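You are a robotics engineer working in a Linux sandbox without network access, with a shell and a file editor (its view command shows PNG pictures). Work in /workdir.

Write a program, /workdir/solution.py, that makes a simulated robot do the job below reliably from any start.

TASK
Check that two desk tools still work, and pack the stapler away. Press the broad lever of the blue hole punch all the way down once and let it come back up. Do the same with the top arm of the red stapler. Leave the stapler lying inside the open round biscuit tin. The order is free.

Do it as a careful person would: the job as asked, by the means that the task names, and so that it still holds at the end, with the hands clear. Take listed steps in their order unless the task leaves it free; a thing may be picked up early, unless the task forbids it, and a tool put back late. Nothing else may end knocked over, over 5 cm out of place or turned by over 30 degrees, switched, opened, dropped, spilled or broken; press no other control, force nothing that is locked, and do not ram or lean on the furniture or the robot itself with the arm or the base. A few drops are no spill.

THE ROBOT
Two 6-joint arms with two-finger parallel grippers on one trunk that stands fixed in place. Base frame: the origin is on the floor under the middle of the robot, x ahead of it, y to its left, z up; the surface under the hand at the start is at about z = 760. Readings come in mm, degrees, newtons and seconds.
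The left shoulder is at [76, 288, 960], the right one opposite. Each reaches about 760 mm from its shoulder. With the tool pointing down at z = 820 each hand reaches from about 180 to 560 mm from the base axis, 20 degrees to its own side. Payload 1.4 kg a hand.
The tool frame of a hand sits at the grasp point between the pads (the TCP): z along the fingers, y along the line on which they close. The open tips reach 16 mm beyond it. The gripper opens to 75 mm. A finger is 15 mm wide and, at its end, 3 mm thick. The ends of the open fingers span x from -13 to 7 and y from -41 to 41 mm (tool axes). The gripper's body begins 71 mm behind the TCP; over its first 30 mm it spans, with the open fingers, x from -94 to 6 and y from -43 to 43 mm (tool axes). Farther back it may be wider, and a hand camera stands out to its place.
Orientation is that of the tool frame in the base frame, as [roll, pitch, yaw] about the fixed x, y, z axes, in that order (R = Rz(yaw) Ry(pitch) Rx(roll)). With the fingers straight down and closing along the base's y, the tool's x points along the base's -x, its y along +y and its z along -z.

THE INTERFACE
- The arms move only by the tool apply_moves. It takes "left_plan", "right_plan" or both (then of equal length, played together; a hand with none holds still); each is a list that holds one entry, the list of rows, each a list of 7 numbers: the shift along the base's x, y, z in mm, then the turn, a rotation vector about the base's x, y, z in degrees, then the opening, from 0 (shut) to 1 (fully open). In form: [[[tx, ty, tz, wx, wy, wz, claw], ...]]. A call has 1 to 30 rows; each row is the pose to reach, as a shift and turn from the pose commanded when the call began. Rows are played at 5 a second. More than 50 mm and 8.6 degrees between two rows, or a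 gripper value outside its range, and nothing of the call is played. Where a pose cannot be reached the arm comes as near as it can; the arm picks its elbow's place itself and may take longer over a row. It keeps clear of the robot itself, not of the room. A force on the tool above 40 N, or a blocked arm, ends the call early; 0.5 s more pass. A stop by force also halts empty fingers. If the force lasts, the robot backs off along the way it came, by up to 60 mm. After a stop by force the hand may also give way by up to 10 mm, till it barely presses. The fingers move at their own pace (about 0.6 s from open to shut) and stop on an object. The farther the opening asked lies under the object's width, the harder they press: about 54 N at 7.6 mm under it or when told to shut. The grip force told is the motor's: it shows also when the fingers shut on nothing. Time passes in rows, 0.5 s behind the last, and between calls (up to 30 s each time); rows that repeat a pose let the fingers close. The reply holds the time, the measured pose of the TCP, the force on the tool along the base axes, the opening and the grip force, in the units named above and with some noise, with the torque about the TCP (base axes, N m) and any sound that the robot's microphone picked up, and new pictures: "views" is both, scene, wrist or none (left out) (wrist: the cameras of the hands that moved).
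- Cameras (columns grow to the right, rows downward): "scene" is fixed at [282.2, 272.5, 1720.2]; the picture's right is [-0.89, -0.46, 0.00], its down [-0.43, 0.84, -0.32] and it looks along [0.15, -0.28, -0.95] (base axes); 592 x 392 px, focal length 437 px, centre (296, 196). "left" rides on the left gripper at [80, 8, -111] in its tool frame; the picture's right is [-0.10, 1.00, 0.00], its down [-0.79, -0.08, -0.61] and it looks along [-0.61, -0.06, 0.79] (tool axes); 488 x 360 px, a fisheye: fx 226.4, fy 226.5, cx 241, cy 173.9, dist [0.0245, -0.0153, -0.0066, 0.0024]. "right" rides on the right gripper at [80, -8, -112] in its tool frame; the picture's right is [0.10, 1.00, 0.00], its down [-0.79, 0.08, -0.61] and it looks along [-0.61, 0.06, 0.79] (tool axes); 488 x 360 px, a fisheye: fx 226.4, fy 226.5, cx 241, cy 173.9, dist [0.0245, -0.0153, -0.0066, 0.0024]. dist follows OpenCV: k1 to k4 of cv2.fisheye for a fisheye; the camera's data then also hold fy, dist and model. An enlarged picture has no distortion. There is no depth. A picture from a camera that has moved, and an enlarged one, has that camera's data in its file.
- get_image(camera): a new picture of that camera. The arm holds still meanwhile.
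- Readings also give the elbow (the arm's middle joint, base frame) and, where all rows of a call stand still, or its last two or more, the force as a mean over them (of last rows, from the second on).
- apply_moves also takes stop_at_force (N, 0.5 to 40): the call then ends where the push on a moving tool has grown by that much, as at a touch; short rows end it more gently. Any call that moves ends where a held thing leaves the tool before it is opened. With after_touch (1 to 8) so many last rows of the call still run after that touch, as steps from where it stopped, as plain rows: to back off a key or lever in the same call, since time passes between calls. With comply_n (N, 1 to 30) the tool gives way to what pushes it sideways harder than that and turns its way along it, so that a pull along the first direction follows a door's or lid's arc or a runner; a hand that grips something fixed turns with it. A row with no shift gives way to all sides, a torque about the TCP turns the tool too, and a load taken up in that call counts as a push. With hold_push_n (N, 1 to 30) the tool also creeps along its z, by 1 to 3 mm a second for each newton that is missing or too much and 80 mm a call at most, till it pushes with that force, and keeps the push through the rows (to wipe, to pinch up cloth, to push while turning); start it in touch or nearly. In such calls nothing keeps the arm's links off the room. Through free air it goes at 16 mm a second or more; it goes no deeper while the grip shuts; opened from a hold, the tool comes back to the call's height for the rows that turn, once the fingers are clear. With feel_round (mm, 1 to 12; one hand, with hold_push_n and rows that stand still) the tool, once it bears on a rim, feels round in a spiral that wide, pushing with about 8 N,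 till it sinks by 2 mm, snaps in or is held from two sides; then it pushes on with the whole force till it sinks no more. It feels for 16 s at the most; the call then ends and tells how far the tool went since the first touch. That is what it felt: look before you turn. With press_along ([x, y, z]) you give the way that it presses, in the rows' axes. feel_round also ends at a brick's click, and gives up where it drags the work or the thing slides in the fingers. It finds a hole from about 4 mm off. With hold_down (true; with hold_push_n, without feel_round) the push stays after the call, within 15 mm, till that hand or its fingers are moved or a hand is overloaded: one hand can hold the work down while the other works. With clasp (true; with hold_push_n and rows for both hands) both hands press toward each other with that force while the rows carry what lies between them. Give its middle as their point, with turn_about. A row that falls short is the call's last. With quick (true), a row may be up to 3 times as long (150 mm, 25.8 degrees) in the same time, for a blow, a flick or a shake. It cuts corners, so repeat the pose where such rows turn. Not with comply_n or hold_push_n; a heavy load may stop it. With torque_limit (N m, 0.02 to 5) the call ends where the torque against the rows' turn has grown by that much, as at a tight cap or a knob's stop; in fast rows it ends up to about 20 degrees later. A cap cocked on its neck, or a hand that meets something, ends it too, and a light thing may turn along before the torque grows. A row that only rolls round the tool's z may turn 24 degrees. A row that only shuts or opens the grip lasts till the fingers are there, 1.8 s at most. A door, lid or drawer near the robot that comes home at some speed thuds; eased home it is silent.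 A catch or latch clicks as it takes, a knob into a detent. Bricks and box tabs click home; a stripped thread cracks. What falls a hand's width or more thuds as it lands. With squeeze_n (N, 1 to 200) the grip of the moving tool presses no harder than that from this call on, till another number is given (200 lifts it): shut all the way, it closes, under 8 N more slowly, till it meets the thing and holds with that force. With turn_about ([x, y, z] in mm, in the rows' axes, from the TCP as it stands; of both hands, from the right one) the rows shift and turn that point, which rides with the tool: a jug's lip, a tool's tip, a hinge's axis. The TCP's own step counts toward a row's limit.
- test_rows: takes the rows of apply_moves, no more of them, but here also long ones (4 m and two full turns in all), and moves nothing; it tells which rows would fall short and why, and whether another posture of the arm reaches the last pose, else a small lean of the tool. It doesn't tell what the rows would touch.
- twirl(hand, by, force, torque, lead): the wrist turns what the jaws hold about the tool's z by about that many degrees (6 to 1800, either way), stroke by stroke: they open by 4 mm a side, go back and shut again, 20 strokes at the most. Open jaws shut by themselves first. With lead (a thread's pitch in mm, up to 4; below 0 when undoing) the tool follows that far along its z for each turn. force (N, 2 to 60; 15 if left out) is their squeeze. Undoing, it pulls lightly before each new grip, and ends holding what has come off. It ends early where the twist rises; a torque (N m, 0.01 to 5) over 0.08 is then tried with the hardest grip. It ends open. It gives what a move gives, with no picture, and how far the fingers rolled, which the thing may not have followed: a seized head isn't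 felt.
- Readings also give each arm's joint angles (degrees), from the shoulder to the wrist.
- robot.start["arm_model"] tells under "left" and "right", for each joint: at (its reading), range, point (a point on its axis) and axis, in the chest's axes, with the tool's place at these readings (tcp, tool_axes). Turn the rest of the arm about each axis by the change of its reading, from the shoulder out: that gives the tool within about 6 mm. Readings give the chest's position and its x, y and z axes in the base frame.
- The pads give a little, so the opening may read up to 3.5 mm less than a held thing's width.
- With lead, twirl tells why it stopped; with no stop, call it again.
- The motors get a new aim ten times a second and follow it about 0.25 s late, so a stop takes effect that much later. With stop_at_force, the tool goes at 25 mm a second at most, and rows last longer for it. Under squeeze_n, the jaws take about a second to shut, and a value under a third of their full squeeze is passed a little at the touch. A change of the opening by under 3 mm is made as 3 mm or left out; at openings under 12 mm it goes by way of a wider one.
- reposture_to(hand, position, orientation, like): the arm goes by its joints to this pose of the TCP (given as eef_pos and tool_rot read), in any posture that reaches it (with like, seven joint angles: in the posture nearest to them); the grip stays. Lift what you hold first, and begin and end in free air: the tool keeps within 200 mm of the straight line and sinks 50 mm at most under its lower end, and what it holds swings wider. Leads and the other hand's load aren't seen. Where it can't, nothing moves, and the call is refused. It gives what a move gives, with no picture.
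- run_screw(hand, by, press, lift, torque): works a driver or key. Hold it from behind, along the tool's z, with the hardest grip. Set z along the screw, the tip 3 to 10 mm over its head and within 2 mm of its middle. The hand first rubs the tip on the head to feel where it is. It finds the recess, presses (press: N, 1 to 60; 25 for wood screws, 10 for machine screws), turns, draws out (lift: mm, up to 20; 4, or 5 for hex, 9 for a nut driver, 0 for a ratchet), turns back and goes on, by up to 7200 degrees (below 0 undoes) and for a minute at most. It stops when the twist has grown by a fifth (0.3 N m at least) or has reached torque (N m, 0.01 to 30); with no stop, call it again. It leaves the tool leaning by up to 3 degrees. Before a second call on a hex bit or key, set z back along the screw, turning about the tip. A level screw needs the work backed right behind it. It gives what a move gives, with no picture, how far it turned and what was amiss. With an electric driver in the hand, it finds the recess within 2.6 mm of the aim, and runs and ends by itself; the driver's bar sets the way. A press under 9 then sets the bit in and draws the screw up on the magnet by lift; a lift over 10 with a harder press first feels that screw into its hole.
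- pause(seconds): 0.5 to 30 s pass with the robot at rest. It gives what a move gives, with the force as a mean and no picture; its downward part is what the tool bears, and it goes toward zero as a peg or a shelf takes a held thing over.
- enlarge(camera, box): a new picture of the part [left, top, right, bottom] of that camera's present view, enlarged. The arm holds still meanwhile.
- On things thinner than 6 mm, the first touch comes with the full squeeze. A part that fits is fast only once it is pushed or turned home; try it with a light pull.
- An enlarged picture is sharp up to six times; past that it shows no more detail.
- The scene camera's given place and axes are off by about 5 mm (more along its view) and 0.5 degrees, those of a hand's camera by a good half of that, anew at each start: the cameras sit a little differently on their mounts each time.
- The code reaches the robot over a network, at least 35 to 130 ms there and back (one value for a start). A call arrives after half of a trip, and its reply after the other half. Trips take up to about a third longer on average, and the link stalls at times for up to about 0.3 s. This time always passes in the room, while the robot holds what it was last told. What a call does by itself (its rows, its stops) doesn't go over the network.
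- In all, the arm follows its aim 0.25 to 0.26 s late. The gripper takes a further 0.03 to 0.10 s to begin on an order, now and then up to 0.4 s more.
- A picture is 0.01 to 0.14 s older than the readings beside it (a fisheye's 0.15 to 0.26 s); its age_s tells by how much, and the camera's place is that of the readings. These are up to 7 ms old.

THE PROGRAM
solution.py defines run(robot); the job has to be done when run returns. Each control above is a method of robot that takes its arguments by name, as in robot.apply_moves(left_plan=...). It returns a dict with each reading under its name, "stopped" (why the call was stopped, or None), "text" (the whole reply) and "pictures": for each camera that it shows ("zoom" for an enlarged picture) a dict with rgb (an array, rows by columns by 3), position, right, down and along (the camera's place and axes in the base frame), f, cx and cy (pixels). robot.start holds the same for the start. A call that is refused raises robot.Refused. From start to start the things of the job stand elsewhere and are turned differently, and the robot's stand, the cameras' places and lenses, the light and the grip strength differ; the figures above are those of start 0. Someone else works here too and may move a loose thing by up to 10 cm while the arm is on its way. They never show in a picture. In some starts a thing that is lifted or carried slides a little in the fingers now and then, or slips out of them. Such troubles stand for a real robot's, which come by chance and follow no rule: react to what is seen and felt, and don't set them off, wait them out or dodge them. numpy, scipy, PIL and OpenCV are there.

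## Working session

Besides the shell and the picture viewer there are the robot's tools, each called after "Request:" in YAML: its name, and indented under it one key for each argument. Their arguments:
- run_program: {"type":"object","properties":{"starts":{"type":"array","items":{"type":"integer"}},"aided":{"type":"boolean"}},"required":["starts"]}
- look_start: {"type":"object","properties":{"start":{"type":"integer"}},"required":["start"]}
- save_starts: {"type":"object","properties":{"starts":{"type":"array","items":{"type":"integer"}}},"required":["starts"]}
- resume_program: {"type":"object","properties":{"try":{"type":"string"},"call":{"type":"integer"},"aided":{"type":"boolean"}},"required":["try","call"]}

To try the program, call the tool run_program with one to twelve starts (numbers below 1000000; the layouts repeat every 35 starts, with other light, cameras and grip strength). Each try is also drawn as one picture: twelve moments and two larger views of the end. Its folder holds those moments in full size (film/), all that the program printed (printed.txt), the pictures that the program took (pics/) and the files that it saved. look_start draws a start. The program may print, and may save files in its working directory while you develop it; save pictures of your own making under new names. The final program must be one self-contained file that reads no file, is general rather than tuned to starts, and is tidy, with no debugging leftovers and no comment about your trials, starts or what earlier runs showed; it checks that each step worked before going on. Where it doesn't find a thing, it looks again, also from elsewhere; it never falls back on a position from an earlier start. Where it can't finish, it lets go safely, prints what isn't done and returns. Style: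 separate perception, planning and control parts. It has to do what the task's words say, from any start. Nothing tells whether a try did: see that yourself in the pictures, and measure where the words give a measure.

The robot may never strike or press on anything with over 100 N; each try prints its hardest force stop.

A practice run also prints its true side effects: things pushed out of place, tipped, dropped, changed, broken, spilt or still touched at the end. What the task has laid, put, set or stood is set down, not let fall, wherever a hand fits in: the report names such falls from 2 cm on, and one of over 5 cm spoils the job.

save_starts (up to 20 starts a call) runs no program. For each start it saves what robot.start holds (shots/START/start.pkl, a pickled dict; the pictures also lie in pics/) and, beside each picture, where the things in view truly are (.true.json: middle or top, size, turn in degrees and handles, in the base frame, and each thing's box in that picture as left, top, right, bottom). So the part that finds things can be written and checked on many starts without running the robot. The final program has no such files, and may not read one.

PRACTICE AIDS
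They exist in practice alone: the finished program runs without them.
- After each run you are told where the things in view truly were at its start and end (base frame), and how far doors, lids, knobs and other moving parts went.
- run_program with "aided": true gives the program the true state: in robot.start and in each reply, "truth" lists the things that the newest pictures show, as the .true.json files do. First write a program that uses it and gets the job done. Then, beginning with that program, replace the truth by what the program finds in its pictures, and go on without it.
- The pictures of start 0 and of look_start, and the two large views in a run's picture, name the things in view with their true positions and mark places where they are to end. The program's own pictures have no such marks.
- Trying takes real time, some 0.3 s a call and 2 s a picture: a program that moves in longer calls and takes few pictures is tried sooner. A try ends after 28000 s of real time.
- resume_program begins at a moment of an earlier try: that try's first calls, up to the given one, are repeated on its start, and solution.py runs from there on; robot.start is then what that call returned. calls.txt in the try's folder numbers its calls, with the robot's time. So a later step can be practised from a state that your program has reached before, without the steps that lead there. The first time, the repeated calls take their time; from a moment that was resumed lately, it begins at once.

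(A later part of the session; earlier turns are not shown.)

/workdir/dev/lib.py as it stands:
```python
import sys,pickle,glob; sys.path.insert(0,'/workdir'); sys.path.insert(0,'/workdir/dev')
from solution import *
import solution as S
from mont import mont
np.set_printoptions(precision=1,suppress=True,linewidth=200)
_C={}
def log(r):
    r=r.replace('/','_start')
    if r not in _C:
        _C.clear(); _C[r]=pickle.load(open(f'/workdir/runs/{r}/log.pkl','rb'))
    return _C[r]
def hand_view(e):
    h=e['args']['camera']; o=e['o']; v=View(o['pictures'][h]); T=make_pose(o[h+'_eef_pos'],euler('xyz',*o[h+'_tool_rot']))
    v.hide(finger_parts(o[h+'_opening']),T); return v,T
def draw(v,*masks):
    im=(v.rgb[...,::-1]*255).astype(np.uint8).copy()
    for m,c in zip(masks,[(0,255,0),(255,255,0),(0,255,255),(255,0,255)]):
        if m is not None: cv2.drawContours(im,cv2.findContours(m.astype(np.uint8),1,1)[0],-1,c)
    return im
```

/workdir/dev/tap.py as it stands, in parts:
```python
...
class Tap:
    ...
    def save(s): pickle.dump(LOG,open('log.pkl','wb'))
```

Request:
run_program:
  starts: [10068,10025,10049]
  aided: true

```text
start 10068: the program ran to its end; ended at 214 s after 161 calls; force stops 0; side effects: none; picture: runs/048_start10068/film.png
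truly, at the start (base frame, mm): hole punch lever middle [480.0, 0.0, 818.0], turned to -0.0 degrees (shut 0.0, open 16.0); stapler arm middle [511.0, -275.0, 801.0], turned to -0.0 degrees (shut 0.0, open 9.0); stapler middle [510.0, -274.0, 776.0], turned -52.0 degrees; biscuit tin middle [467.0, 224.0, 802.0], turned -128.0 degrees; lid middle [470.0, 480.0, 777.0], turned -90.0 degrees; hole punch middle [490.0, 0.0, 779.0], turned -90.0 degrees; glue pot middle [705.0, 385.0, 783.0], turned -90.0 degrees; bone folder middle [705.0, 202.0, 763.0], turned -78.0 degrees; sponge middle [715.0, 530.0, 775.0]; eraser middle [680.0, 10.0, 766.0], turned -65.0 degrees; foil sheet middle [824.0, 364.0, 761.0], its own corners [[776.0, 440.0, 761.0], [773.0, 290.0, 760.0], [873.0, 289.0, 760.0], [876.0, 438.0, 761.0]], 100% lying open
truly, at the end (base frame, mm): hole punch lever middle [480.0, 0.0, 818.0], turned to -0.0 degrees (shut 0.0, open 16.0); stapler arm middle [469.0, 227.0, 805.0], turned to -0.0 degrees (shut 0.0, open 9.0); stapler middle [471.0, 227.0, 780.0], turned 170.0 degrees; biscuit tin middle [467.0, 224.0, 802.0], turned -128.0 degrees; lid middle [470.0, 480.0, 777.0], turned -90.0 degrees; ruler middle [680.0, -560.0, 761.0], turned -88.0 degrees
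truly, parts that move: hole punch lever turns from 0 (shut) to 16 (open) degrees: -0 at the start, -0 to -0 on the way, -0 at the end; stapler arm turns from 0 (shut) to 9 (open) degrees: -0 at the start, -0 to -0 on the way, -0 at the end
Setback: the stapler is not where it was.
tin look 1 [ 24. -14.]; tin look 2 [10. -1.]; tin look 3 [10. -0.]; tin look 4 [12. -2.]; Done.

start 10025: the program ran to its end; ended at 355 s after 272 calls; force stops 0; side effects: none; picture: runs/048_start10025/film.png
truly, at the start (base frame, mm): hole punch lever middle [530.0, -50.0, 818.0], turned to -0.0 degrees (shut 0.0, open 16.0); stapler arm middle [541.0, -200.0, 801.0], turned to -0.0 degrees (shut 0.0, open 9.0); stapler middle [540.0, -201.0, 776.0], turned 32.0 degrees; biscuit tin middle [521.0, 162.0, 802.0], turned -167.0 degrees; lid middle [520.0, 430.0, 777.0], turned -90.0 degrees; hole punch middle [540.0, -50.0, 779.0], turned -90.0 degrees
truly, at the end (base frame, mm): hole punch lever middle [530.0, -50.0, 818.0], turned to -0.0 degrees (shut 0.0, open 16.0); stapler arm middle [519.0, 163.0, 805.0], turned to -0.0 degrees (shut 0.0, open 9.0); stapler middle [518.0, 163.0, 780.0], turned 40.0 degrees; biscuit tin middle [521.0, 162.0, 802.0], turned -167.0 degrees; lid middle [520.0, 430.0, 777.0], turned -90.0 degrees
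truly, parts that move: hole punch lever turns from 0 (shut) to 16 (open) degrees: -0 at the start, -0 to -0 on the way, -0 at the end; stapler arm turns from 0 (shut) to 9 (open) degrees: -0 at the start, -0 to -0 on the way, -0 at the end
Setback: the stapler does not sit well in the fingers.
Setback: the stapler does not sit well in the fingers.
Setback: the stapler does not sit well in the fingers.
Setback: the stapler does not sit well in the fingers.
Setback: the stapler does not sit well in the fingers.
tin look 1 [10. -6.]; tin look 2 [-0.  9.]; tin look 3 [-3. 11.]; tin look 4 [-3. 11.]; Done.

start 10049: the program ran to its end; ended at 219 s after 165 calls; force stops 0; side effects: none; picture: runs/048_start10049/film.png
truly, at the start (base frame, mm): hole punch lever middle [430.0, 0.0, 818.0], turned to -0.0 degrees (shut 0.0, open 16.0); stapler arm middle [384.0, -142.0, 801.0], turned to -0.0 degrees (shut 0.0, open 9.0); stapler middle [385.0, -141.0, 776.0], turned -150.0 degrees; biscuit tin middle [475.0, 198.0, 802.0], turned 175.0 degrees; lid middle [420.0, 480.0, 777.0], turned -90.0 degrees; glue pot middle [655.0, 385.0, 783.0], turned -90.0 degrees; bone folder middle [654.0, 202.0, 763.0], turned -78.0 degrees; grey board middle [645.0, -155.0, 761.0], turned -4.0 degrees; hole punch middle [440.0, 0.0, 779.0], turned -90.0 degrees; sponge middle [665.0, 530.0, 775.0]; ruler middle [630.0, -560.0, 761.0], turned -88.0 degrees; eraser middle [630.0, 10.0, 766.0], turned -65.0 degrees; iron weight middle [778.0, -288.0, 799.0], turned -90.0 degrees; foil sheet middle [774.0, 365.0, 761.0], its own corners [[726.0, 440.0, 761.0], [723.0, 291.0, 760.0], [823.0, 289.0, 760.0], [825.0, 439.0, 761.0]], 100% lying open; pencil middle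 [685.0, 25.0, 764.0], turned -96.0 degrees
truly, at the end (base frame, mm): hole punch lever middle [430.0, 0.0, 818.0], turned to -0.0 degrees (shut 0.0, open 16.0); stapler arm middle [479.0, 196.0, 805.0], turned to -0.0 degrees (shut 0.0, open 9.0); stapler middle [477.0, 196.0, 780.0], turned -20.0 degrees; biscuit tin middle [475.0, 198.0, 802.0], turned 175.0 degrees; lid middle [420.0, 480.0, 777.0], turned -90.0 degrees; ruler middle [630.0, -560.0, 761.0], turned -88.0 degrees; sponge middle [665.0, 530.0, 775.0]; glue pot middle [655.0, 385.0, 783.0], turned -90.0 degrees
truly, parts that move: hole punch lever turns from 0 (shut) to 16 (open) degrees: -0 at the start, -0 to -0 on the way, -0 at the end; stapler arm turns from 0 (shut) to 9 (open) degrees: -0 at the start, -0 to -0 on the way, -0 at the end; front board turns from 90 (shut) to 0 (open) degrees: 0 at the start, 0 to 0 on the way, 0 at the end; cover spine turns from 90 (shut) to 0 (open) degrees: -0 at the start, -0 to -0 on the way, -0 at the end
Setback: the right hand has come down on something.
Setback: the stapler does not sit well in the fingers.
tin look 1 [ 28. -29.]; tin look 2 [10.  3.]; tin look 3 [ 7. 11.]; tin look 4 [11.  8.]; Done.
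```

```bash
cd /workdir && cp dev/final_v6.py solution.py && md5sum solution.py
```

```text
a46aef2b4eaac19dad78bd1281378ec0  solution.py
```

```bash
cd /workdir; md5sum solution.py dev/final_v*.py; wc -l solution.py; grep -n "def stapler_grips" -A70 src/c2_plan.py
```

```text
a46aef2b4eaac19dad78bd1281378ec0  solution.py
a85bff4bd100519d03e1d77217c6d64d  dev/final_v1.py
4a925fa99b58dfc1dde049ddef3551e4  dev/final_v2.py
4ec7630aa242000eb8e5380ae4ba3d91  dev/final_v3.py
82f2d4d5762e478fcb8a080b16448a9a  dev/final_v4.py
3d7a6c42ca0663f5cdce5110929e7a93  dev/final_v5.py
a46aef2b4eaac19dad78bd1281378ec0  dev/final_v6.py
1417 solution.py
56:def stapler_grips(stapler):
57-    """Poses of the hand astride the stapler near its middle, and their costs."""
58-    places = [-15.0] if stapler.resting_on == "side" else [-15.0, 0.0, 15.0]
59-    along, heading, tilt = combinations(places, [0.0, 180.0], np.arange(-14.0, 36.0, 7.0))
60-    height = {"foot": 34.0, "side": 24.0, "back": 48.0}[stapler.resting_on] + 0.13 * along
61-    grips = tool_pose(np.column_stack([along, 0 * along, height]), heading, tilt)
62-    return grips, ((tilt - 7.0) / 20.0)**2 + (along / 15.0)**2
63-
64-
65-def plan_opening(layout, hand_pose):
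66-    """How wide the fingers go down round the stapler: less so where they have little room."""
67-    if layout.stapler.tool.resting_on == "side":
68-        return FULL_OPENING
69-    room = clearance(transform(hand_pose, HAND_OUTLINE), layout)
70-    note("room", room)
71-    return np.clip(CLEAR_OPENING + 2 * (room - 10.0), 53.0, CLEAR_OPENING)
72-
73-
74-def plan_press(chains, layout, placed):
75-    """The hand, and its pose as it first touches the lever."""
76-    tool, pose = placed.tool, placed.pose
77-    if tool.resting_on != "foot":
78-        raise Trouble(f"the {tool.name} lies on its {tool.resting_on}")
79-    point = transform(pose, [tool.press_point])[0]
80-    options = []
81-    for hand, chain in chains.items():
82-        # Two fingertips astride the stapler's narrow back cannot slip off it.
83-        headings = yaw_of(pose) + np.array([0, 180]) if tool is STAPLER else [chain.bearing(point)]
84-        heading, skew, tilt = combinations(headings, range(-45, 46, 15), range(0, 41, 5))
85-        touches = tool_pose(point, heading + skew, tilt) @ make_pose(-FINGERTIP)
86-        room = tin_clearance(transform(touches, HAND_OUTLINE), layout)
87-        costs = (reach_cost(chain, raised(touches, LOW_CARRY)) + ((tilt - 10) / 15)**2
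88-                 + (skew / 25)**2 + shortfall(room, 40.0, 10.0, least=0.0))
89-        options += [(cost, hand, touch) for cost, touch in zip(costs, touches) if np.isfinite(cost)]
90-    for cost, hand, touch in sorted(options, key=lambda option: option[0]):
91-        chain = chains[hand]
92-        deepest = chain.angles(chain.within_reach(raised(touch, -20.0)))
93-        if chain.allows(deepest - GREATEST_PUSH * chain.give(deepest)):
94-            note("plan press", tool.name, hand, cost, chain.angles(touch))
95-            return hand, touch
96-    raise Trouble(f"no hand can press the {tool.name} where it stands")
97-
98-
99-@dataclass
100-class Transfer:
101-    """One hand's move of the stapler: into the tin, or to a spot on the way there."""
102-
103-    hand: str
104-    grip: np.ndarray  # the hand's pose in the stapler's frame
105-    goal: np.ndarray
106-    into_tin: bool
107-
108-
109-def tin_goals(chain, grips, layout):
110-    """For each grip, the best pose of the stapler in the tin and its cost."""
111-    goals = table_pose(*layout.tin[:2, 3], np.arange(0.0, 360.0, 10.0), TIN_FLOOR)
112-    hands = goals[:, None] @ grips
113-    costs = holding_cost(chain, hands, layout) + 0.3 * reach_cost(chain, raised(hands, HIGH_CARRY))
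114-    costs += (chain.angles(hands)[..., 5] / 150.0)**2
115-    return goals[costs.argmin(0)], costs.min(0)
116-
117-
118-def free_spots(chains, layout, most=700):
119-    """Poses in which the stapler can stand on bare table, near enough to be passed on."""
120-    places = plan_grid(*WORK_AREA, 12.0).reshape(-1, 3)
121-    far = np.max([np.linalg.norm((places - chain.base)[:, :2], axis=1) for chain in chains], axis=0)
122-    usable = (far < 590.0) & (layout.table.least(layout.table.to_edge, places[:, None]) > 30.0)
123-    usable &= np.linalg.norm(places - place_of(layout.tin), axis=1) > TIN_RADIUS
124-    yaws = np.arange(0.0, 360.0, 10.0)
125-    spots = table_pose(places[usable, :1], places[usable, 1:2], yaws).reshape(-1, 4, 4)
126-    outlines = transform(spots, STAPLER_OUTLINE)
```

```bash
cd /workdir; grep -n "def sight_held" -A70 src/b2_find.py; cat src/d2_job.py
```

```text
225:def sight_held(view, tool, hand, grip, opening):
226-    """Where a hand's camera sees the tool that the hand is to hold in a grip, or None.
227-
228-    Between the fingers its back glares, so only the underside of its near end counts there.
229-    """
230-    lowered = transform(np.linalg.inv(grip), tool.painted[0] - [0.0, 0.0, 10.0])
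231-    view.hide([finger_sections(opening).reshape(-1, 3)], hand)
232-    view.reveal([lowered[lowered[:, 0] > 15.0]], hand)
233-    planned = Placed(tool, hand @ np.linalg.inv(grip), on_table=False)
234-    deeper = np.append(12.0 * grip[2, :3], np.zeros(3))
235-    fits = [sight_tool(view, planned, hand, HELD_SPREAD, start) for start in (NO_CHANGE, deeper)]
236-    return min(filter(None, fits), key=lambda fit: fit.misfit, default=None)
237-
238-
239-def plan_grid(low, high, step, height=0.0):
240-    """Points on a level above the table, indexed by x and y."""
241-    x, y = np.meshgrid(*(np.arange(a, b, step) for a, b in zip(low, high)), indexing="ij")
242-    return np.stack([x, y, np.full_like(x, TABLE_Z + height)], -1)
243-
244-
245-def spokes(count):
246-    angles = np.linspace(0.0, 2 * np.pi, count, endpoint=False)
247-    return np.column_stack([np.cos(angles), np.sin(angles), np.zeros(count)])
248-
249-
250-def rim_candidates(view, low, high, height, count):
251-    """Middles of circles of the tin's size that have an edge all round and no wood inside."""
252-    step, border = 3.0, 36
253-    grid = plan_grid(low - step * border, high + step * border, step, height)
254-    colours = view.colours(grid)
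255-    metal = 1.0 - view.sample(view.masks["wood"], grid, outside=1.0)
256-
257-    def at(image, offset):
258-        i, j = border + np.round(offset[:2] / step).astype(int)
259-        return image[i:i + image.shape[0] - 2 * border, j:j + image.shape[1] - 2 * border]
260-
261-    def contrast(point, way):
262-        return np.abs(at(colours, point + way) - at(colours, point - way)).sum(-1)
263-
264-    score = 0.0
265-    for spoke in spokes(60):
266-        rim, along = TIN_RADIUS * spoke, np.cross(spoke, [0, 0, 1])
267-        edge = np.clip((contrast(rim, 5 * spoke) - contrast(rim, 5 * along)) / 0.15, 0, 1)
268-        score = score + edge * at(metal, rim - 8 * spoke) * at(metal, 0.6 * rim)
269-    score = ndimage.gaussian_filter(score, 0.7)
270-    peaks = np.argwhere(score == ndimage.maximum_filter(score, 7))
271-    best = peaks[np.argsort(-score[tuple(peaks.T)])[:count]]
272-    return at(grid, np.zeros(2))[tuple(best.T)]
273-
274-
275-def fit_rim(view, guess, pivot, spread, change):
276-    """Fit the tin's rim to the edges near it. The misfit is the share of the rim not found."""
277-    ways = spokes(120)
278-    rim = TIN_RADIUS * ways + [0.0, 0.0, TIN_HEIGHT]
279-
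280-    def gaps(values):
281-        inverse = np.linalg.inv(displaced(guess, pivot, values))
282-        origin, slopes = transform(inverse, [view.origin])[0], rays @ inverse[:3, :3].T
283-        hits = origin + slopes * (TIN_HEIGHT - origin[2]) / slopes[:, 2:]
284-        return np.hypot(hits[:, 0], hits[:, 1]) - TIN_RADIUS
285-
286-    for span in (12.0, 7.0, 5.0):
287-        steps = np.arange(-span, span, 0.5)
288-        across = rim[:, None] + steps[:, None] * ways[:, None]
289-        lines = transform(displaced(guess, pivot, change), across)
290-        slope = np.abs(ndimage.gaussian_filter1d(view.colours(lines), 2.0, axis=1, order=1)).sum(-1)
291-        clear = view.shows(lines).all(1) & (slope.max(1) > 0.008)
292-        rays = unit(lines[np.arange(len(rim)), slope.argmax(1)] - view.origin)[clear]
293-        change = solve(gaps, change, spread, span / 4)
294-    found = (np.abs(gaps(change)) < 1.2).sum() / len(rim)
295-    return Sighting(change, displaced(guess, pivot, change), 1.0 - found)
class Approach:
    """Guides a hand to a resting tool by its camera, and notices if the tool is moved."""

    STAYED_PUT = 14.0  # two sightings of a tool that has not moved lie closer than this

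    def __init__(self, arm, placed, leeway):
        self.arm, self.placed, self.leeway = arm, placed, leeway
        self.seen = Sighting(NO_CHANGE, placed.pose, 0.0)

    def look(self, expected, change, limit):
        seen = sight_tool(self.arm.view(), expected, self.arm.pivot, RESTING_SPREAD, change)
        if (seen is None or np.linalg.norm((seen.change - change)[:2]) > limit
                or abs(seen.change[5]) > self.leeway / 4):
            raise Trouble(f"the {self.placed.tool.name} is not where it was")
        return seen

    def hover(self, target, height, opening=CLEAR_OPENING):
        """Bring the open hand `height` above a target. Returns the target as the arm reads it."""
        self.arm.set_opening(opening)
        self.arm.travel_to(backed(target, height + 15.0))
        for limit in (self.leeway, self.STAYED_PUT):
            self.seen = self.look(self.placed, self.seen.change, limit)
            self.arm.align(self.seen)
            self.arm.settle_at(backed(self.arm.corrected(target), height))
        return self.arm.corrected(target)

    def confirm(self):
        self.look(Placed(self.placed.tool, self.seen.pose), NO_CHANGE, self.STAYED_PUT)

    def lever_is_up(self):
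        """Whether the tool, where it was last seen, looks more like released than pressed."""
        view, tool = self.arm.view(), self.placed.tool
        up, down = (sight_tool(view, Placed(shape, self.seen.pose), self.arm.pivot, UNMOVED_SPREAD)
                    for shape in (tool, tool.pressed()))
        return down is None or (up is not None and up.misfit < down.misfit)


def push_lever(arm, placed, touch):
    """Push harder step by step until the lever is at its stop, then let it up.

    Returns whether it was heard or felt to go its whole way.
    """
    motions = placed.pose @ placed.tool.lever_motion(np.linspace(0.0, 1.0, 9))
    arc = transform(motions, [placed.tool.press_point])[:, 0]
    arc -= arc[0]
    stroke = -arc[-1, 2]

    def push(force, depth):
        shift = [*(np.interp(depth, -arc[:, 2], arc[:, axis]) for axis in (0, 1)), -depth]
        arm.line_to(shifted(touch, shift), GENTLE, lift=-force)
        return touch[2, 3] - arm.pose[2, 3]

    depth, heard, felt = push(2.0, 0.0), False, False
    bottom = stroke + min(depth, 0.0)
    try:
        for force in np.linspace(6.0, GREATEST_PUSH, 7):
            depth = push(force, min(depth, stroke + 10.0))
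            note("  push", force, depth, np.array(arm.reply[arm.hand + "_force"]), (place_of(arm.pose) - place_of(touch))[:2], turn_between(touch, arm.pose), TRUTH(placed.tool))
            if heard or depth > stroke + 22.0:
                break
            heard = depth > 0.5 * stroke and arm.heard_thud
            felt = depth > bottom and arm.upward_force > GREATEST_PUSH - 7.0
    except Trouble:
        # An arm that is halted at the lever's stop has finished the stroke all the same.
        felt = felt or (depth > 0.3 * stroke and arm.heard_thud)
    with suppress(Trouble):
        push(0.0, 0.0)
    return heard or felt


class Carry:
    """Takes the stapler, carries it and sets it down, watching how it sits in the fingers."""

    def __init__(self, arm, layout, transfer):
        self.arm, self.layout, self.transfer = arm, layout, transfer
        self.stapler = layout.stapler.tool
        self.grip = self.first_grip = transfer.grip

    def run(self, leeway):
        self.take(leeway)
        origin = self.arm.pose @ np.linalg.inv(self.grip)
        try:
            self.bring()
            if self.transfer.into_tin:
                self.enter_tin()
            with suppress(Trouble):  # this near its place it is best set down, however it sits
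                self.check_grip()
                self.arm.settle_at(raised(self.hand_at(self.transfer.goal), 14.0), GENTLE)
            self.arm.set_down()
        except Trouble as trouble:
            note("TROUBLE in carry", trouble, self.arm.opening, TRUTH(None))
            self.put_back(origin @ self.grip)
            raise

    def take(self, leeway):
        """Go down astride the stapler, looking on the way, and grip it."""
        arm, on_side = self.arm, self.stapler.resting_on == "side"
        approach = Approach(arm, self.layout.stapler, leeway)
        target = self.layout.stapler.pose @ self.grip
        target = approach.hover(target, 89.0 - self.grip[2, 3], plan_opening(self.layout, target))
        arm.line_to(backed(target, 27.0), GENTLE)
        approach.confirm()
        arm.settle_at(target, GENTLE)
        approach.confirm()
        # A hard grip on a stapler that lies on its side would work its lever.
        arm.set_opening(60.0 if on_side else 44.0, rows=2)
        arm.set_opening(0.0, rows=5, squeeze_n=18 if on_side else 200)
        note("closed", arm.opening, place_of(arm.pose) - place_of(target), turn_between(target, arm.pose))
        self.check_grip()
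        self.first_grip = self.grip
        arm.lift, arm.lead = STAPLER_WEIGHT, np.zeros(6)

    def check_grip(self):
        """See how the stapler sits in the fingers now. Returns the view past it."""
        view, hand = self.arm.view(), self.arm.pose
        if not self.arm.grips:
            raise Trouble("the stapler is not in the fingers")
        seen = sight_held(view, self.stapler, hand, self.transfer.grip, self.arm.opening)
        if seen is not None:
            self.grip = np.linalg.inv(seen.pose) @ hand
        elif self.stapler.colour != "black":  # a black foot is lost against a dark background
            raise Trouble("the stapler does not sit well in the fingers")
        note("held", place_of(self.grip) - place_of(self.transfer.grip), self.arm.opening, TRUTH(None))
        view.hide([self.stapler.corners], hand @ np.linalg.inv(self.grip))
        return view

    def hand_at(self, poses):
        return self.arm.corrected(carrying_poses(self.arm.chain, self.stapler, poses, self.grip))

    def lift_to(self, pose, speed):
        """Lift the stapler over its old place, and make sure that it has not slid down."""
        self.arm.settle_at(self.hand_at(pose), speed)
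        self.check_grip()
        if self.grip[2, 3] > self.first_grip[2, 3] + 10.0:
            raise Trouble("the stapler has slid down in the fingers")

    def bring(self):
        way = plan_carry(self.arm.chain, self.layout, self.transfer)
        lifted = raised(self.layout.stapler.pose, LOW_CARRY)
        self.lift_to(lifted, GENTLE)
        if distance(lifted, way[0]) > 1.0:
            self.lift_to(way[0], STEADY)
        self.arm.follow(self.hand_at(way), STEADY)

    def enter_tin(self):
        """Centre the stapler over the tin, and lower it past the rim once three looks agree."""
        arm, change, agreed = self.arm, NO_CHANGE, 0
        heights = (TIN_HEIGHT + 30.0, TIN_HEIGHT + 14.0, 45.0)
        arm.settle_at(arm.target)
        for _ in range(6):
            seen = sight_tin(self.check_grip(), self.layout.tin, arm.pivot, change)
            if seen is None:
                break
            same = change.any() and np.linalg.norm((seen.change - change)[:2]) < 15.0
            agreed = agreed + 1 if same else 0
            change, arm.offset = seen.change, seen.change[:3]
            arm.settle_at(self.hand_at(raised(self.transfer.goal, heights[agreed])), GENTLE)
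            if heights[agreed] < TIN_HEIGHT:
                return
        raise Trouble("the tin is not where it was")

    def put_back(self, rest):
        """Return the stapler to where it was taken, if it is still in the fingers."""
        arm = self.arm
        arm.wait(1.5)  # fingers that have lost it shut meanwhile
        if arm.grips:
            if np.linalg.norm((place_of(rest) - place_of(arm.pose))[:2]) > 25.0:
                above = raised(rest, HIGH_CARRY)
                arm.settle_at(at_level(arm.target, above[2, 3]))
                arm.travel_to(above, STEADY)
            arm.settle_at(raised(rest, 14.0), GENTLE)
            arm.set_down()


class Job:
    """Carries out the task, checking each step and repeating those that fail."""

    ATTEMPTS = 7

    def __init__(self, robot):
        self.robot = robot
        self.arms = {hand: Arm(robot, hand) for hand in HANDS}
        self.chains = {hand: arm.chain for hand, arm in self.arms.items()}
        self.came_back = {}  # for each tool that has been pressed

    def close_up(self, scene, kind):
        """Locate a tool in an enlarged part of the scene picture."""
        for _, patch in patches_anywhere(scene, kind):
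            middle = np.argwhere(patch).mean(0)[::-1]
            half = 110.0 * scene.scale_at(scene.at_height(middle, LEVER_HEIGHT))
            box = np.hstack([np.maximum(middle - half, 0), np.minimum(middle + half, scene.size)])
            reply = self.robot.enlarge(camera="scene", box=box.astype(int).tolist())
            placed = locate_tool(View(reply["pictures"]["zoom"]), kind)
            if placed is not None:
                return placed
        return None

    def lookouts(self):
        """Views of the table from above, by each hand's camera in turn."""
        for arm in self.arms.values():
            for pose in plan_lookouts(arm.chain):
                arm.travel_to(pose)
                yield arm.view()
            arm.park()

    def survey(self):
        """Find the things with the scene camera, and with the hands' cameras those it misses."""
        self.park()
        scene = View(self.robot.get_image(camera="scene")["pictures"]["scene"])
        punch, stapler = self.close_up(scene, PUNCH), self.close_up(scene, STAPLER)
        tin = locate_tin(scene)
        views = self.lookouts()
        while punch is None or stapler is None or tin is None:
            view = next(views, None)
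            if view is None:
                raise Trouble("the hole punch, the stapler or the tin is nowhere to be seen")
            punch = punch or locate_tool(view, PUNCH)
            stapler = stapler or locate_tool(view, STAPLER)
            tin = locate_tin(view) if tin is None else tin
        self.park()
        note("survey", [np.r_[p[:2, 3], yaw_of(p)] for p in (punch.pose, stapler.pose, tin)], stapler.tool.resting_on)
        return Layout(scene, punch, stapler, tin)

    def park(self):
        for arm in self.arms.values():
            arm.park()

    def press(self, kind, leeway):
        """Press a tool's lever, unless that has been done. Returns whether it came back up."""
        if kind not in self.came_back:
            layout = self.survey()
            placed = layout.punch if kind is PUNCH else layout.stapler
            hand, touch = plan_press(self.chains, layout, placed)
            arm = self.arms[hand]
            approach = Approach(arm, placed, leeway)
            touch = approach.hover(touch, 25.0)
            arm.set_opening(PRESS_OPENING)
            arm.settle_at(raised(touch, 10.0), GENTLE)
            approach.confirm()
            if not push_lever(arm, placed, touch):
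                raise Trouble(f"the {kind.name} did not go all the way down")
            self.came_back[kind] = True
            arm.line_to(raised(touch, 45.0))
            arm.set_opening(CLEAR_OPENING)
            self.came_back[kind] = approach.lever_is_up()
        return self.came_back[kind]

    def pack(self, leeway):
        """Move the stapler until it is seen in the tin."""
        for _ in range(4):
            layout = self.survey()
            if layout.stapler_in_tin():
                return True
            transfer = plan_transfer(self.chains, layout)
            Carry(self.arms[transfer.hand], layout, transfer).run(leeway)
        raise Trouble("the stapler is still not in the tin")

    def attempt(self, step, *arguments):
        """Try a step a few times, trusting the hand's camera more each time."""
        for failures in range(self.ATTEMPTS):
            try:
                return step(*arguments, leeway=36.0 + 7.0 * failures)
            except (Trouble, self.robot.Refused) as trouble:
                print(f"Setback: {trouble}.")
                note("SETBACK", trouble)
                for arm in self.arms.values():
                    arm.withdraw()
        return False


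def run(robot):
    job = Job(robot)
    results = {
        "pressing the hole punch and letting it come back up": job.attempt(job.press, PUNCH),
        "pressing the stapler and letting it come back up": job.attempt(job.press, STAPLER),
        "putting the stapler into the tin": job.attempt(job.pack),
    }
    with suppress(Trouble):
        job.park()
    undone = [step for step, done in results.items() if not done]
    print("Not done: " + "; ".join(undone) + "." if undone else "Done.")
```

```bash
cd /workdir; ls; ls -d */048* 2>/dev/null; ls tries 2>/dev/null | tail -8; cat dev/t35.py; cat dev/hook9.py
```

```text
dev
pics
runs
shots
solution.py
src
start0
runs/048_start10025
runs/048_start10049
runs/048_start10068
from lib import *
import final_v5 as OLD, json
from PIL import Image
cases=[c for c in pickle.load(open('held.pkl','rb')) if c[0]>'011']
def est(fn,V,p,T,op,g):
    v=V(p); v.hide(finger_parts(op),T); s=fn(v,STAPLER,T,g,op)
    return None if s is None else place_of(np.linalg.inv(s.pose)@T)
def one(c):
    r,i,p,T,op,P=c; g=np.linalg.inv(P)@T
    ref=est(OLD.sight_held,OLD.View,p,T,op,g); out=[]
    for dz in (0,6,10,14):
        for fn,V in ((OLD.sight_held,OLD.View),(sight_held,View)):
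            e=est(fn,V,p,T,op,raised(g,float(dz))); out.append(99 if e is None else np.linalg.norm(e-ref))
    return out
from multiprocessing import Pool
R=np.array(Pool(4).map(one,cases)); print(len(R),'columns: (old,new) for 0, 6, 10, 14 mm deeper than planned')
print('lost',(R==99).sum(0),'off>6',((R>6)&(R<99)).sum(0),'max at 0 new',R[:,1].max().round(1),np.percentile(R[:,1],[90,99]))
st=pickle.load(open('/workdir/shots/10068/start.pkl','rb'))
def cam(p): return make_pose(p['position'],np.array([p['right'],p['down'],p['along']]).T)
M=np.linalg.inv(cam(st['pictures']['left']))@make_pose(st['left_eef_pos'],euler('xyz',*st['left_tool_rot']))
D='/workdir/runs/046_start10068/pics/'
for n in (162,199,245,280):
    p=json.load(open(D+f'{n}_left.json')); p['rgb']=np.array(Image.open(D+f'{n}_left.png').convert('RGB'))
    T=cam(p)@M; u,_,w=np.linalg.svd(T[:3,:3]); T[:3,:3]=u@w
    g=tool_pose([0,0,34],0,35); print(n,est(OLD.sight_held,OLD.View,p,T,34.7,g),est(sight_held,View,p,T,34.7,g))

Job.press=lambda self,kind,leeway: True
_st=sight_tin; _n=[0]
def sight_tin(*a):
    s=_st(*a); _n[0]+=1
    if _n[0]==1: s.change=s.change+[15,-17,0,0,0,0]
    print('tin look',_n[0],s.change[:2].round(),end='; ')
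    return s
_hv=Approach.hover
Approach.hover=lambda self,*a: raised(_hv(self,*a),-10.0)
```

```bash
cd /workdir; sed -n 1,225p src/b2_find.py
```

```text
@dataclass(frozen=True, eq=False)
class DeskTool:
    """A lever tool as convex parts; x points to the lever's free end, z up from its foot."""

    name: str
    colour: str
    painted: list  # the coloured parts, the lever first
    foot: np.ndarray
    hinge: np.ndarray
    swing: float  # how far the lever goes down
    press_point: np.ndarray
    resting_on: str = "foot"  # or "side" or "back"

    @property
    def corners(self):
        return np.concatenate([*self.painted, self.foot])

    def lever_motion(self, share):
        """What moves the lever down by a share of its whole way."""
        return make_pose(self.hinge, euler("Y", share * self.swing)) @ make_pose(-self.hinge)

    def pressed(self):
        lever = transform(self.lever_motion(1.0), self.painted[0])
        return replace(self, painted=[lever, *self.painted[1:]])


STAPLER_BACK = mirrored([(-64.5, 10.5, 42), (-0.5, 10.5, 56), (37.5, 9.5, 58.5), (62.5, 9, 57.5)])
STAPLER_FLANKS = mirrored([(-71.5, 9, 26.5), (-72, 9, 37), (-67, 17, 29), (-68, 16.5, 35.5),
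                           (-1, 18.5, 41), (5.5, 17.5, 50.5), (43.5, 17.5, 45.5), (39, 18, 51),
                           (63.5, 15, 46), (62, 15.5, 52), (68.5, 7, 45), (68, 6, 54)])

STAPLER = DeskTool(
    name="stapler", colour="red", painted=[np.concatenate([STAPLER_BACK, STAPLER_FLANKS])],
    foot=slab(150, 38, 11, 6.5), hinge=np.array([-59.0, 0.0, 24.0]), swing=9.0,
    press_point=np.array([46.0, 0.0, 57.0]))

PUNCH = DeskTool(
    name="hole punch", colour="blue",
    painted=[mirrored([(-32.5, 53, 33.5), (-31, 51, 35.5), (3, 53, 58), (-1, 54.5, 48),
                       (44.5, 53, 70), (45.5, 53, 60.5), (48, 26.5, 70.5), (49.5, 29.5, 59),
                       (20.5, 30, 69.5)]),
             mirrored([(-43, 51, 11), (-44.5, 51, 30.5), (-38, 47, 37), (1, 52, 13.5),
                       (-5, 51, 35.5)])],
    foot=slab(105, 115, 9, 10), hinge=np.array([-29.0, 0.0, 34.0]), swing=16.0,
    press_point=np.array([34.0, 0.0, 71.0]))


def toppled_stapler(side):
    """What shows of the stapler when it lies on its side."""
    fall = make_pose([0, 26 * side, 19], euler("X", 90 * side))
    flank = np.array([(-75.5, 7, 26), (-70, 13, 38.5), (-65.5, 16.5, 29.5), (60, 16.5, 46),
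                      (67.5, 6, 42.5), (68.5, 10, 53)]) * [1, side, 1]
    return replace(STAPLER, painted=[transform(fall, np.concatenate([STAPLER_BACK, flank]))],
                   foot=transform(fall, STAPLER.foot), resting_on="side")


def overturned_stapler():
    """What shows of the stapler when it lies on its back: its foot and lever swap places."""
    fall = make_pose([0, 0, 56], euler("YX", -8, 180))
    return replace(STAPLER, colour="black", painted=[transform(fall, STAPLER.foot)],
                   foot=transform(fall, STAPLER.painted[0]), resting_on="back")


WAYS_TO_LIE = {PUNCH: [PUNCH],
               STAPLER: [STAPLER, toppled_stapler(1), toppled_stapler(-1), overturned_stapler()]}


@dataclass
class Placed:
    """A tool where it stands, lies or is held."""

    tool: DeskTool
    pose: np.ndarray
    on_table: bool = True


@dataclass
class Sighting:
    """Where a picture shows a thing, against a guess."""

    change: np.ndarray  # a shift, then a rotation vector about a pivot
    pose: np.ndarray
    misfit: float


LEVER_HEIGHT = 45.0  # about where a tool's coloured patch lies above the table
WORST_MISFIT, WORST_CLOSE_MISFIT = 1.6, 2.2  # from close by, glare spoils more of an outline
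NO_CHANGE = np.zeros(6)
RESTING_SPREAD = np.array([20.0, 20.0, 6.0, 2.0, 2.0, 6.0])  # likely changes, in base axes
UNMOVED_SPREAD = np.array([4.0, 4.0, 1.0, 0.2, 0.2, 3.0])  # since a sighting from the same place
HELD_SPREAD = np.array([8.0, 3.0, 10.0, 1.0, 2.0, 1.5])  # in tool axes


def displaced(pose, pivot, change):
    motion = make_pose([0, 0, 0], turn_matrix(change[3:])) @ make_pose(change[:3])
    return pivot @ motion @ np.linalg.inv(pivot) @ pose


def solve(gaps, change, spread, tolerance):
    """The change that closes most gaps, ignores those far beyond tolerance and stays likely."""
    def errors(values):
        gap = gaps(values) / tolerance
        return np.concatenate([0.5 * np.sign(gap) * np.sqrt(np.log1p(gap**2)), values / spread])
    return least_squares(errors, change, x_scale=np.minimum(spread, 5.0), max_nfev=25,
                         ftol=1e-3).x


def largest_patches(mask, scale):
    """Masks of the largest patches in a mask, without thin streaks."""
    mask = ndimage.binary_fill_holes(closed(opened(mask, 1), max(1, 3 * scale)))
    labels, count = ndimage.label(opened(mask, max(2, 6 * scale)))
    order = 1 + np.argsort(-np.bincount(labels.ravel(), minlength=count + 1)[1:])
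    return [grown(labels == label, 3 * scale) & mask for label in order[:8]]


def patches_anywhere(view, kind):
    """The colour and mask of each patch on the table that may be a tool, by its size."""
    scale = view.scale_at(view.at_height(view.size / 2, LEVER_HEIGHT))
    for colour in dict.fromkeys(tool.colour for tool in WAYS_TO_LIE[kind]):
        for patch in largest_patches(view.masks[colour], scale):
            middle = view.at_height(np.argwhere(patch).mean(0)[::-1], LEVER_HEIGHT)
            size = patch.sum() / view.scale_at(middle)**2 / np.ptp(kind.foot, axis=0)[:2].prod()
            if 0.25 < size < 1.8 and (middle[:2] == np.clip(middle[:2], *WORK_AREA)).all():
                yield colour, patch


def patch_near(view, tool, pose):
    """The patch that has a tool's colour, and about its place and size at a pose; or None."""
    scale = view.scale_at(place_of(pose))
    expected = silhouette(view, tool.painted, pose)
    nearby = ndimage.distance_transform_edt(~expected) < 25.0 * scale
    mask = view.masks[tool.colour]
    if tool.colour == "black":  # so are the hand and much of the room
        mask = mask & nearby & ~view.hidden
    least, most = 0.3 * (expected & ~view.hidden).sum(), 3 * expected.sum()
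    for patch in largest_patches(mask, scale):
        if nearby[patch].any() and least < patch.sum() < most:
            return patch
    return None


def fit_tool(view, patch, guess, pivot, spread, change):
    """Fit a tool's model to the outlines of its coloured patch and of its foot on the wood.

    The misfit is the mean distance left between the outlines.
    """
    tool = guess.tool
    outlines = [(tool.painted, view.rays(view.crisp(border_pixels(patch, ~view.hidden))))]

    def gaps(values):
        pose = displaced(guess.pose, pivot, values)
        return np.hstack([outline_gaps(parts, pose, view.origin, rays) for parts, rays in outlines])

    for tolerance in (2.5,) if change.any() else (12.0, 2.5):
        change = solve(gaps, change, spread, tolerance)
    if guess.on_table:
        pose = displaced(guess.pose, pivot, change)
        scale = view.scale_at(place_of(pose))
        around = grown(silhouette(view, [tool.foot], pose), 7 * scale) & ~grown(patch, 2 + scale)
        wood = without_specks(opened(view.masks["wood"], 1), (25 * scale)**2)
        border = border_pixels(wood, around & ~view.hidden, most=120)
        outlines.append(([tool.foot], view.rays(border)))
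    change = solve(gaps, change, spread, 1.0)
    mean_gap = np.minimum(np.abs([4.0, *gaps(change)]), 4.0).mean()
    surprise = 0.004 * ((change / spread)**2).sum()
    return Sighting(change, displaced(guess.pose, pivot, change), mean_gap + surprise)


def onto_table(view, pose, height=0.0):
    """Slide a pose along the line of sight until it is `height` above the table."""
    return make_pose(view.at_height(view.pixels(place_of(pose)), height), pose[:3, :3])


def resting_guesses(view, kind, colour, patch):
    """The ways in which a tool might rest so as to show a patch."""
    pixels = np.argwhere(patch)[:, ::-1]
    from_above = view.at_height(pixels, LEVER_HEIGHT)[:, :2]
    _, (length, width), angle = cv2.minAreaRect(from_above.astype(np.float32))
    yaws = angle + 90.0 * (width > length) + np.arange(0, 360, 180 if kind is STAPLER else 90)
    for tool, yaw in product(WAYS_TO_LIE[kind], yaws):
        if tool.colour == colour:
            middle = np.concatenate(tool.painted).mean(0)
            x, y, _ = view.at_height(pixels.mean(0), middle[2])
            yield Placed(tool, table_pose(x, y, yaw) @ make_pose(-middle * [1, 1, 0]))


def unmistakable(view, patch, tool, pose):
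    """Many things are black, so a black patch must fill the tool's outline as seen from above."""
    if tool.colour != "black":
        return True
    outline = silhouette(view, tool.painted, pose)
    overlap = (outline & patch & view.masks[tool.colour]).sum() / (outline | patch).sum()
    note("  overlap", overlap, view.shows(transform(pose, tool.painted[0])).all())
    return not view.fisheye and overlap > 0.87 and view.shows(transform(pose, tool.corners)).all()


def locate_tool(view, kind):
    """A tool that rests anywhere in the picture, or None."""
    slant = 3.0 if view.fisheye else 0.6
    spread = np.array([30.0, 30.0, 10.0, slant, slant, 20.0])
    best, least = None, WORST_MISFIT
    for colour, patch in patches_anywhere(view, kind):
        if best is not None:
            break
        for guess in resting_guesses(view, kind, colour, patch):
            tool, pivot = guess.tool, make_pose(place_of(guess.pose))
            seen = fit_tool(view, patch, guess, pivot, spread, NO_CHANGE)
            note("  locate", kind.name, guess.tool.resting_on, seen.misfit)
            if seen.misfit < least and unmistakable(view, patch, tool, seen.pose):
                pose = onto_table(view, seen.pose)
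                best, least = Placed(tool, table_pose(*pose[:2, 3], yaw_of(pose))), seen.misfit
    return best


def sight_tool(view, expected, pivot, spread, change=NO_CHANGE):
    """Where a hand's camera sees a tool that is expected at a pose, or None."""
    patch = patch_near(view, expected.tool, displaced(expected.pose, pivot, change))
    if patch is None:
        return None
    seen = fit_tool(view, patch, expected, pivot, spread, change)
    note("sight", expected.tool.name, seen.change, seen.misfit)
    return seen if seen.misfit < WORST_CLOSE_MISFIT else None


def sight_held(view, tool, hand, grip, opening):
```

```bash
cd /workdir; cat runs/048_start10025/printed.txt | cut -c1-220 | head -60; ls runs/048_start10025; ls runs/048_start10025/pics | grep png | head -60; grep -n "def hide" -A30 src/b1_view.py; grep -n "def finger_sections" -A22 src/*.py
```

```text
Setback: the stapler does not sit well in the fingers.
Setback: the stapler does not sit well in the fingers.
Setback: the stapler does not sit well in the fingers.
Setback: the stapler does not sit well in the fingers.
Setback: the stapler does not sit well in the fingers.
tin look 1 [10. -6.]; tin look 2 [-0.  9.]; tin look 3 [-3. 11.]; tin look 4 [-3. 11.]; Done.
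calls.txt
film
film.png
log.pkl
notes.txt
pics
printed.txt
solution.py
000_left.png
000_right.png
000_scene.png
004_scene.png
005_zoom.png
006_zoom.png
011_right.png
015_right.png
020_right.png
024_right.png
029_right.png
033_right.png
058_scene.png
059_zoom.png
060_zoom.png
065_right.png
071_right.png
077_right.png
080_right.png
085_right.png
089_right.png
111_scene.png
112_zoom.png
113_zoom.png
118_right.png
122_right.png
127_right.png
130_right.png
135_right.png
146_scene.png
147_zoom.png
148_zoom.png
152_right.png
157_right.png
161_right.png
165_right.png
169_right.png
173_right.png
195_scene.png
196_zoom.png
197_zoom.png
201_right.png
206_right.png
210_right.png
213_right.png
217_right.png
222_right.png
236_scene.png
237_zoom.png
238_zoom.png
242_right.png
246_right.png
251_right.png
255_right.png
259_right.png
263_right.png
267_right.png
273_right.png
277_right.png
282_right.png
71:    def hide(self, parts, pose):
72-        """Leave out the pixels in which known convex parts block the view."""
73-        self.hidden |= grown(silhouette(self, parts, pose), 6)
74-
75-    def reveal(self, parts, pose):
76-        """Take in again the pixels in which known convex parts lie in front of the rest."""
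77-        self.hidden &= ~grown(silhouette(self, parts, pose), 10)
78-
79-
80-def disc(radius):
81-    return cv2.getStructuringElement(cv2.MORPH_ELLIPSE, (2 * int(radius) + 1,) * 2)
82-
83-
84-def opened(mask, radius):
85-    return cv2.morphologyEx(mask.astype(np.uint8), cv2.MORPH_OPEN, disc(radius)) > 0
86-
87-
88-def closed(mask, radius):
89-    return ~opened(~mask, radius)
90-
91-
92-def grown(mask, radius):
93-    return cv2.dilate(mask.astype(np.uint8), disc(radius)) > 0
94-
95-
96-def without_specks(mask, least_area):
97-    labels, _ = ndimage.label(mask)
98-    return mask & (np.bincount(labels.ravel())[labels] >= least_area)
99-
100-
101-def border_pixels(mask, usable, most=250):
src/b1_view.py:145:def finger_sections(opening):
src/b1_view.py-146-    """Corners of cuts through the two fingers from tip to root, in the tool frame."""
src/b1_view.py-147-    cuts = [(15, -8, 3), (-3, -17, 6), (-20, -28, 12), (-40, -45, 20), (-60, -90, 26)]
src/b1_view.py-148-    return np.array([[[(x, side * (opening / 2 + y), z) for x in (back, 7) for y in (0, thickness)]
src/b1_view.py-149-                      for z, back, thickness in cuts] for side in (1, -1)])
src/b1_view.py-150-
src/b1_view.py-151-
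src/b1_view.py-152-def finger_parts(opening):
src/b1_view.py-153-    sections = finger_sections(opening)
src/b1_view.py-154-    return np.concatenate([sections[:, :-1], sections[:, 1:]], axis=2).reshape(-1, 8, 3)
src/b1_view.py-155-
```

```bash
cd /workdir; cut -c1-200 runs/048_start10025/notes.txt | head -50; python3 -c "
from PIL import Image
D='runs/048_start10025/pics/'
ims=[Image.open(D+f'{n:03d}_right.png').convert('RGB') for n in (24,29,33,135,259,263)]
W=Image.new('RGB',(488*3,720))
for i,m in enumerate(ims): W.paste(m,(488*(i%3),360*(i//3)))
W.save('dev/m48.png')"
```

```text
  4   locate hole punch foot 2.58
  4   locate hole punch foot 0.32
  4   locate hole punch foot 2.36
  4   locate hole punch foot 2.04
  5   locate stapler foot 0.53
  5   locate stapler foot 0.28
  5   locate stapler side 2.64
  5   locate stapler side 2.32
  5   locate stapler side 2.24
  5   locate stapler side 2.92
  5   locate tin 0.25
  5 survey [[543.9 -54.7 179.7] [ 543.3 -206.2 -148.3] [526.6 159.3   0. ]] foot
  5 options [[12.08 right True] [14.40 right False] [14.21 right False]]
  5 plan right [15.  0. 36.] [-32.7   0.  -46.7] [526.6 159.3 764. ] -140.00 True
  5 room 57.51
  9 sight stapler [ 1.8 12.3 -4.9  0.2 -0.3  0.1] 0.90
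 10   miss [ 3.3  1.2 -0.9] [0. 0. 0. 0. 0. 0.]
 11   miss [ 0.1  0.5 -1.2] [ 0.1  0.4 -0.2 -0.5  0.2  0.2]
 13 sight stapler [ 2.5 12.6 -4.8  0.3 -0.1 -0.2] 0.87
 14   miss [ 1.   0.6 -0.3] [ 0.1  0.4 -0.2 -0.5  0.2  0.2]
 17 sight stapler [-0.4  0.1  0.7 -0.4  0.7  0.2] 1.16
 18   miss [ 0.7  0.1 -0.8] [ 0.1  0.4 -0.2 -0.5  0.2  0.2]
 20 sight stapler [-1.4 -1.3  2.1  0.1  0.1 -0.7] 1.25
 22 closed 36.00 [ 1.2 -0.1  1.3] [-0.3 -0.4 -0.1]
 24 sight stapler [-6.9  1.5 -6.   0.   0.4  0.6] 0.39
 24 sight stapler [-6.9  1.5 -6.   0.   0.4  0.6] 0.39
 24 held [ 2.2  1.5 -8.9] 36.00 [[540.00 -200.00 776.00] 31.00 0 [760.00 792.00]]
 25   miss [-0.8 -0.4  3.6] [0. 0. 0. 0. 0. 0.]
 26   miss [ 0.5 -0.1  2.3] [-0.1 -0.4 -0.1  0.6 -0.3 -0.4]
 28 sight stapler [0. 0. 0. 0. 0. 0.] 4.00
 28 sight stapler [0. 0. 0. 0. 0. 0.] 4.00
 28 TROUBLE in carry the stapler does not sit well in the fingers 35.60 [[538.00 -199.00 796.00] 32.00 16 [760.00 832.00]]
 30   miss [ 1.2 -0.1 -8.9] [-0.1 -0.4 -0.1  0.6 -0.3 -0.4]
 31   miss [-0.4 -0.4 -3.9] [-0.1  0.8 -0.4  0.1  0.   0.1]
 32   miss [-2.3 -0.4 -3.4] [ 0.   1.3 -0.6  0.1  0.4  0.2]
 33   lower 799.80 798.30 1.90 [[546.00 -198.00 789.00] 31.00 10 [760.00 818.00]]
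 34   lower 798.30 795.30 5.70 [[545.00 -198.00 786.00] 31.00 8 [760.00 813.00]]
 35   lower 795.30 794.40 2.10 [[548.00 -198.00 784.00] 31.00 7 [760.00 809.00]]
 36   lower 794.40 790.10 5.00 [[547.00 -199.00 781.00] 31.00 4 [760.00 802.00]]
 37   lower 790.10 788.90 4.30 [[550.00 -197.00 779.00] 31.00 3 [760.00 799.00]]
 38   lower 788.90 785.90 6.40 [[549.00 -198.00 777.00] 31.00 1 [760.00 794.00]]
 39   lower 785.90 786.00 3.80 [[551.00 -197.00 776.00] 31.00 1 [760.00 793.00]]
 40   lower 786.00 785.10 6.90 [[551.00 -197.00 776.00] 31.00 1 [760.00 792.00]]
 43 released [[551.00 -197.00 776.00] 31.00 0 [760.00 792.00]]
 44 SETBACK the stapler does not sit well in the fingers
 49   locate hole punch foot 2.54
 49   locate hole punch foot 0.32
 49   locate hole punch foot 3.22
 49   locate hole punch foot 2.04
 50   locate stapler foot 0.54
```

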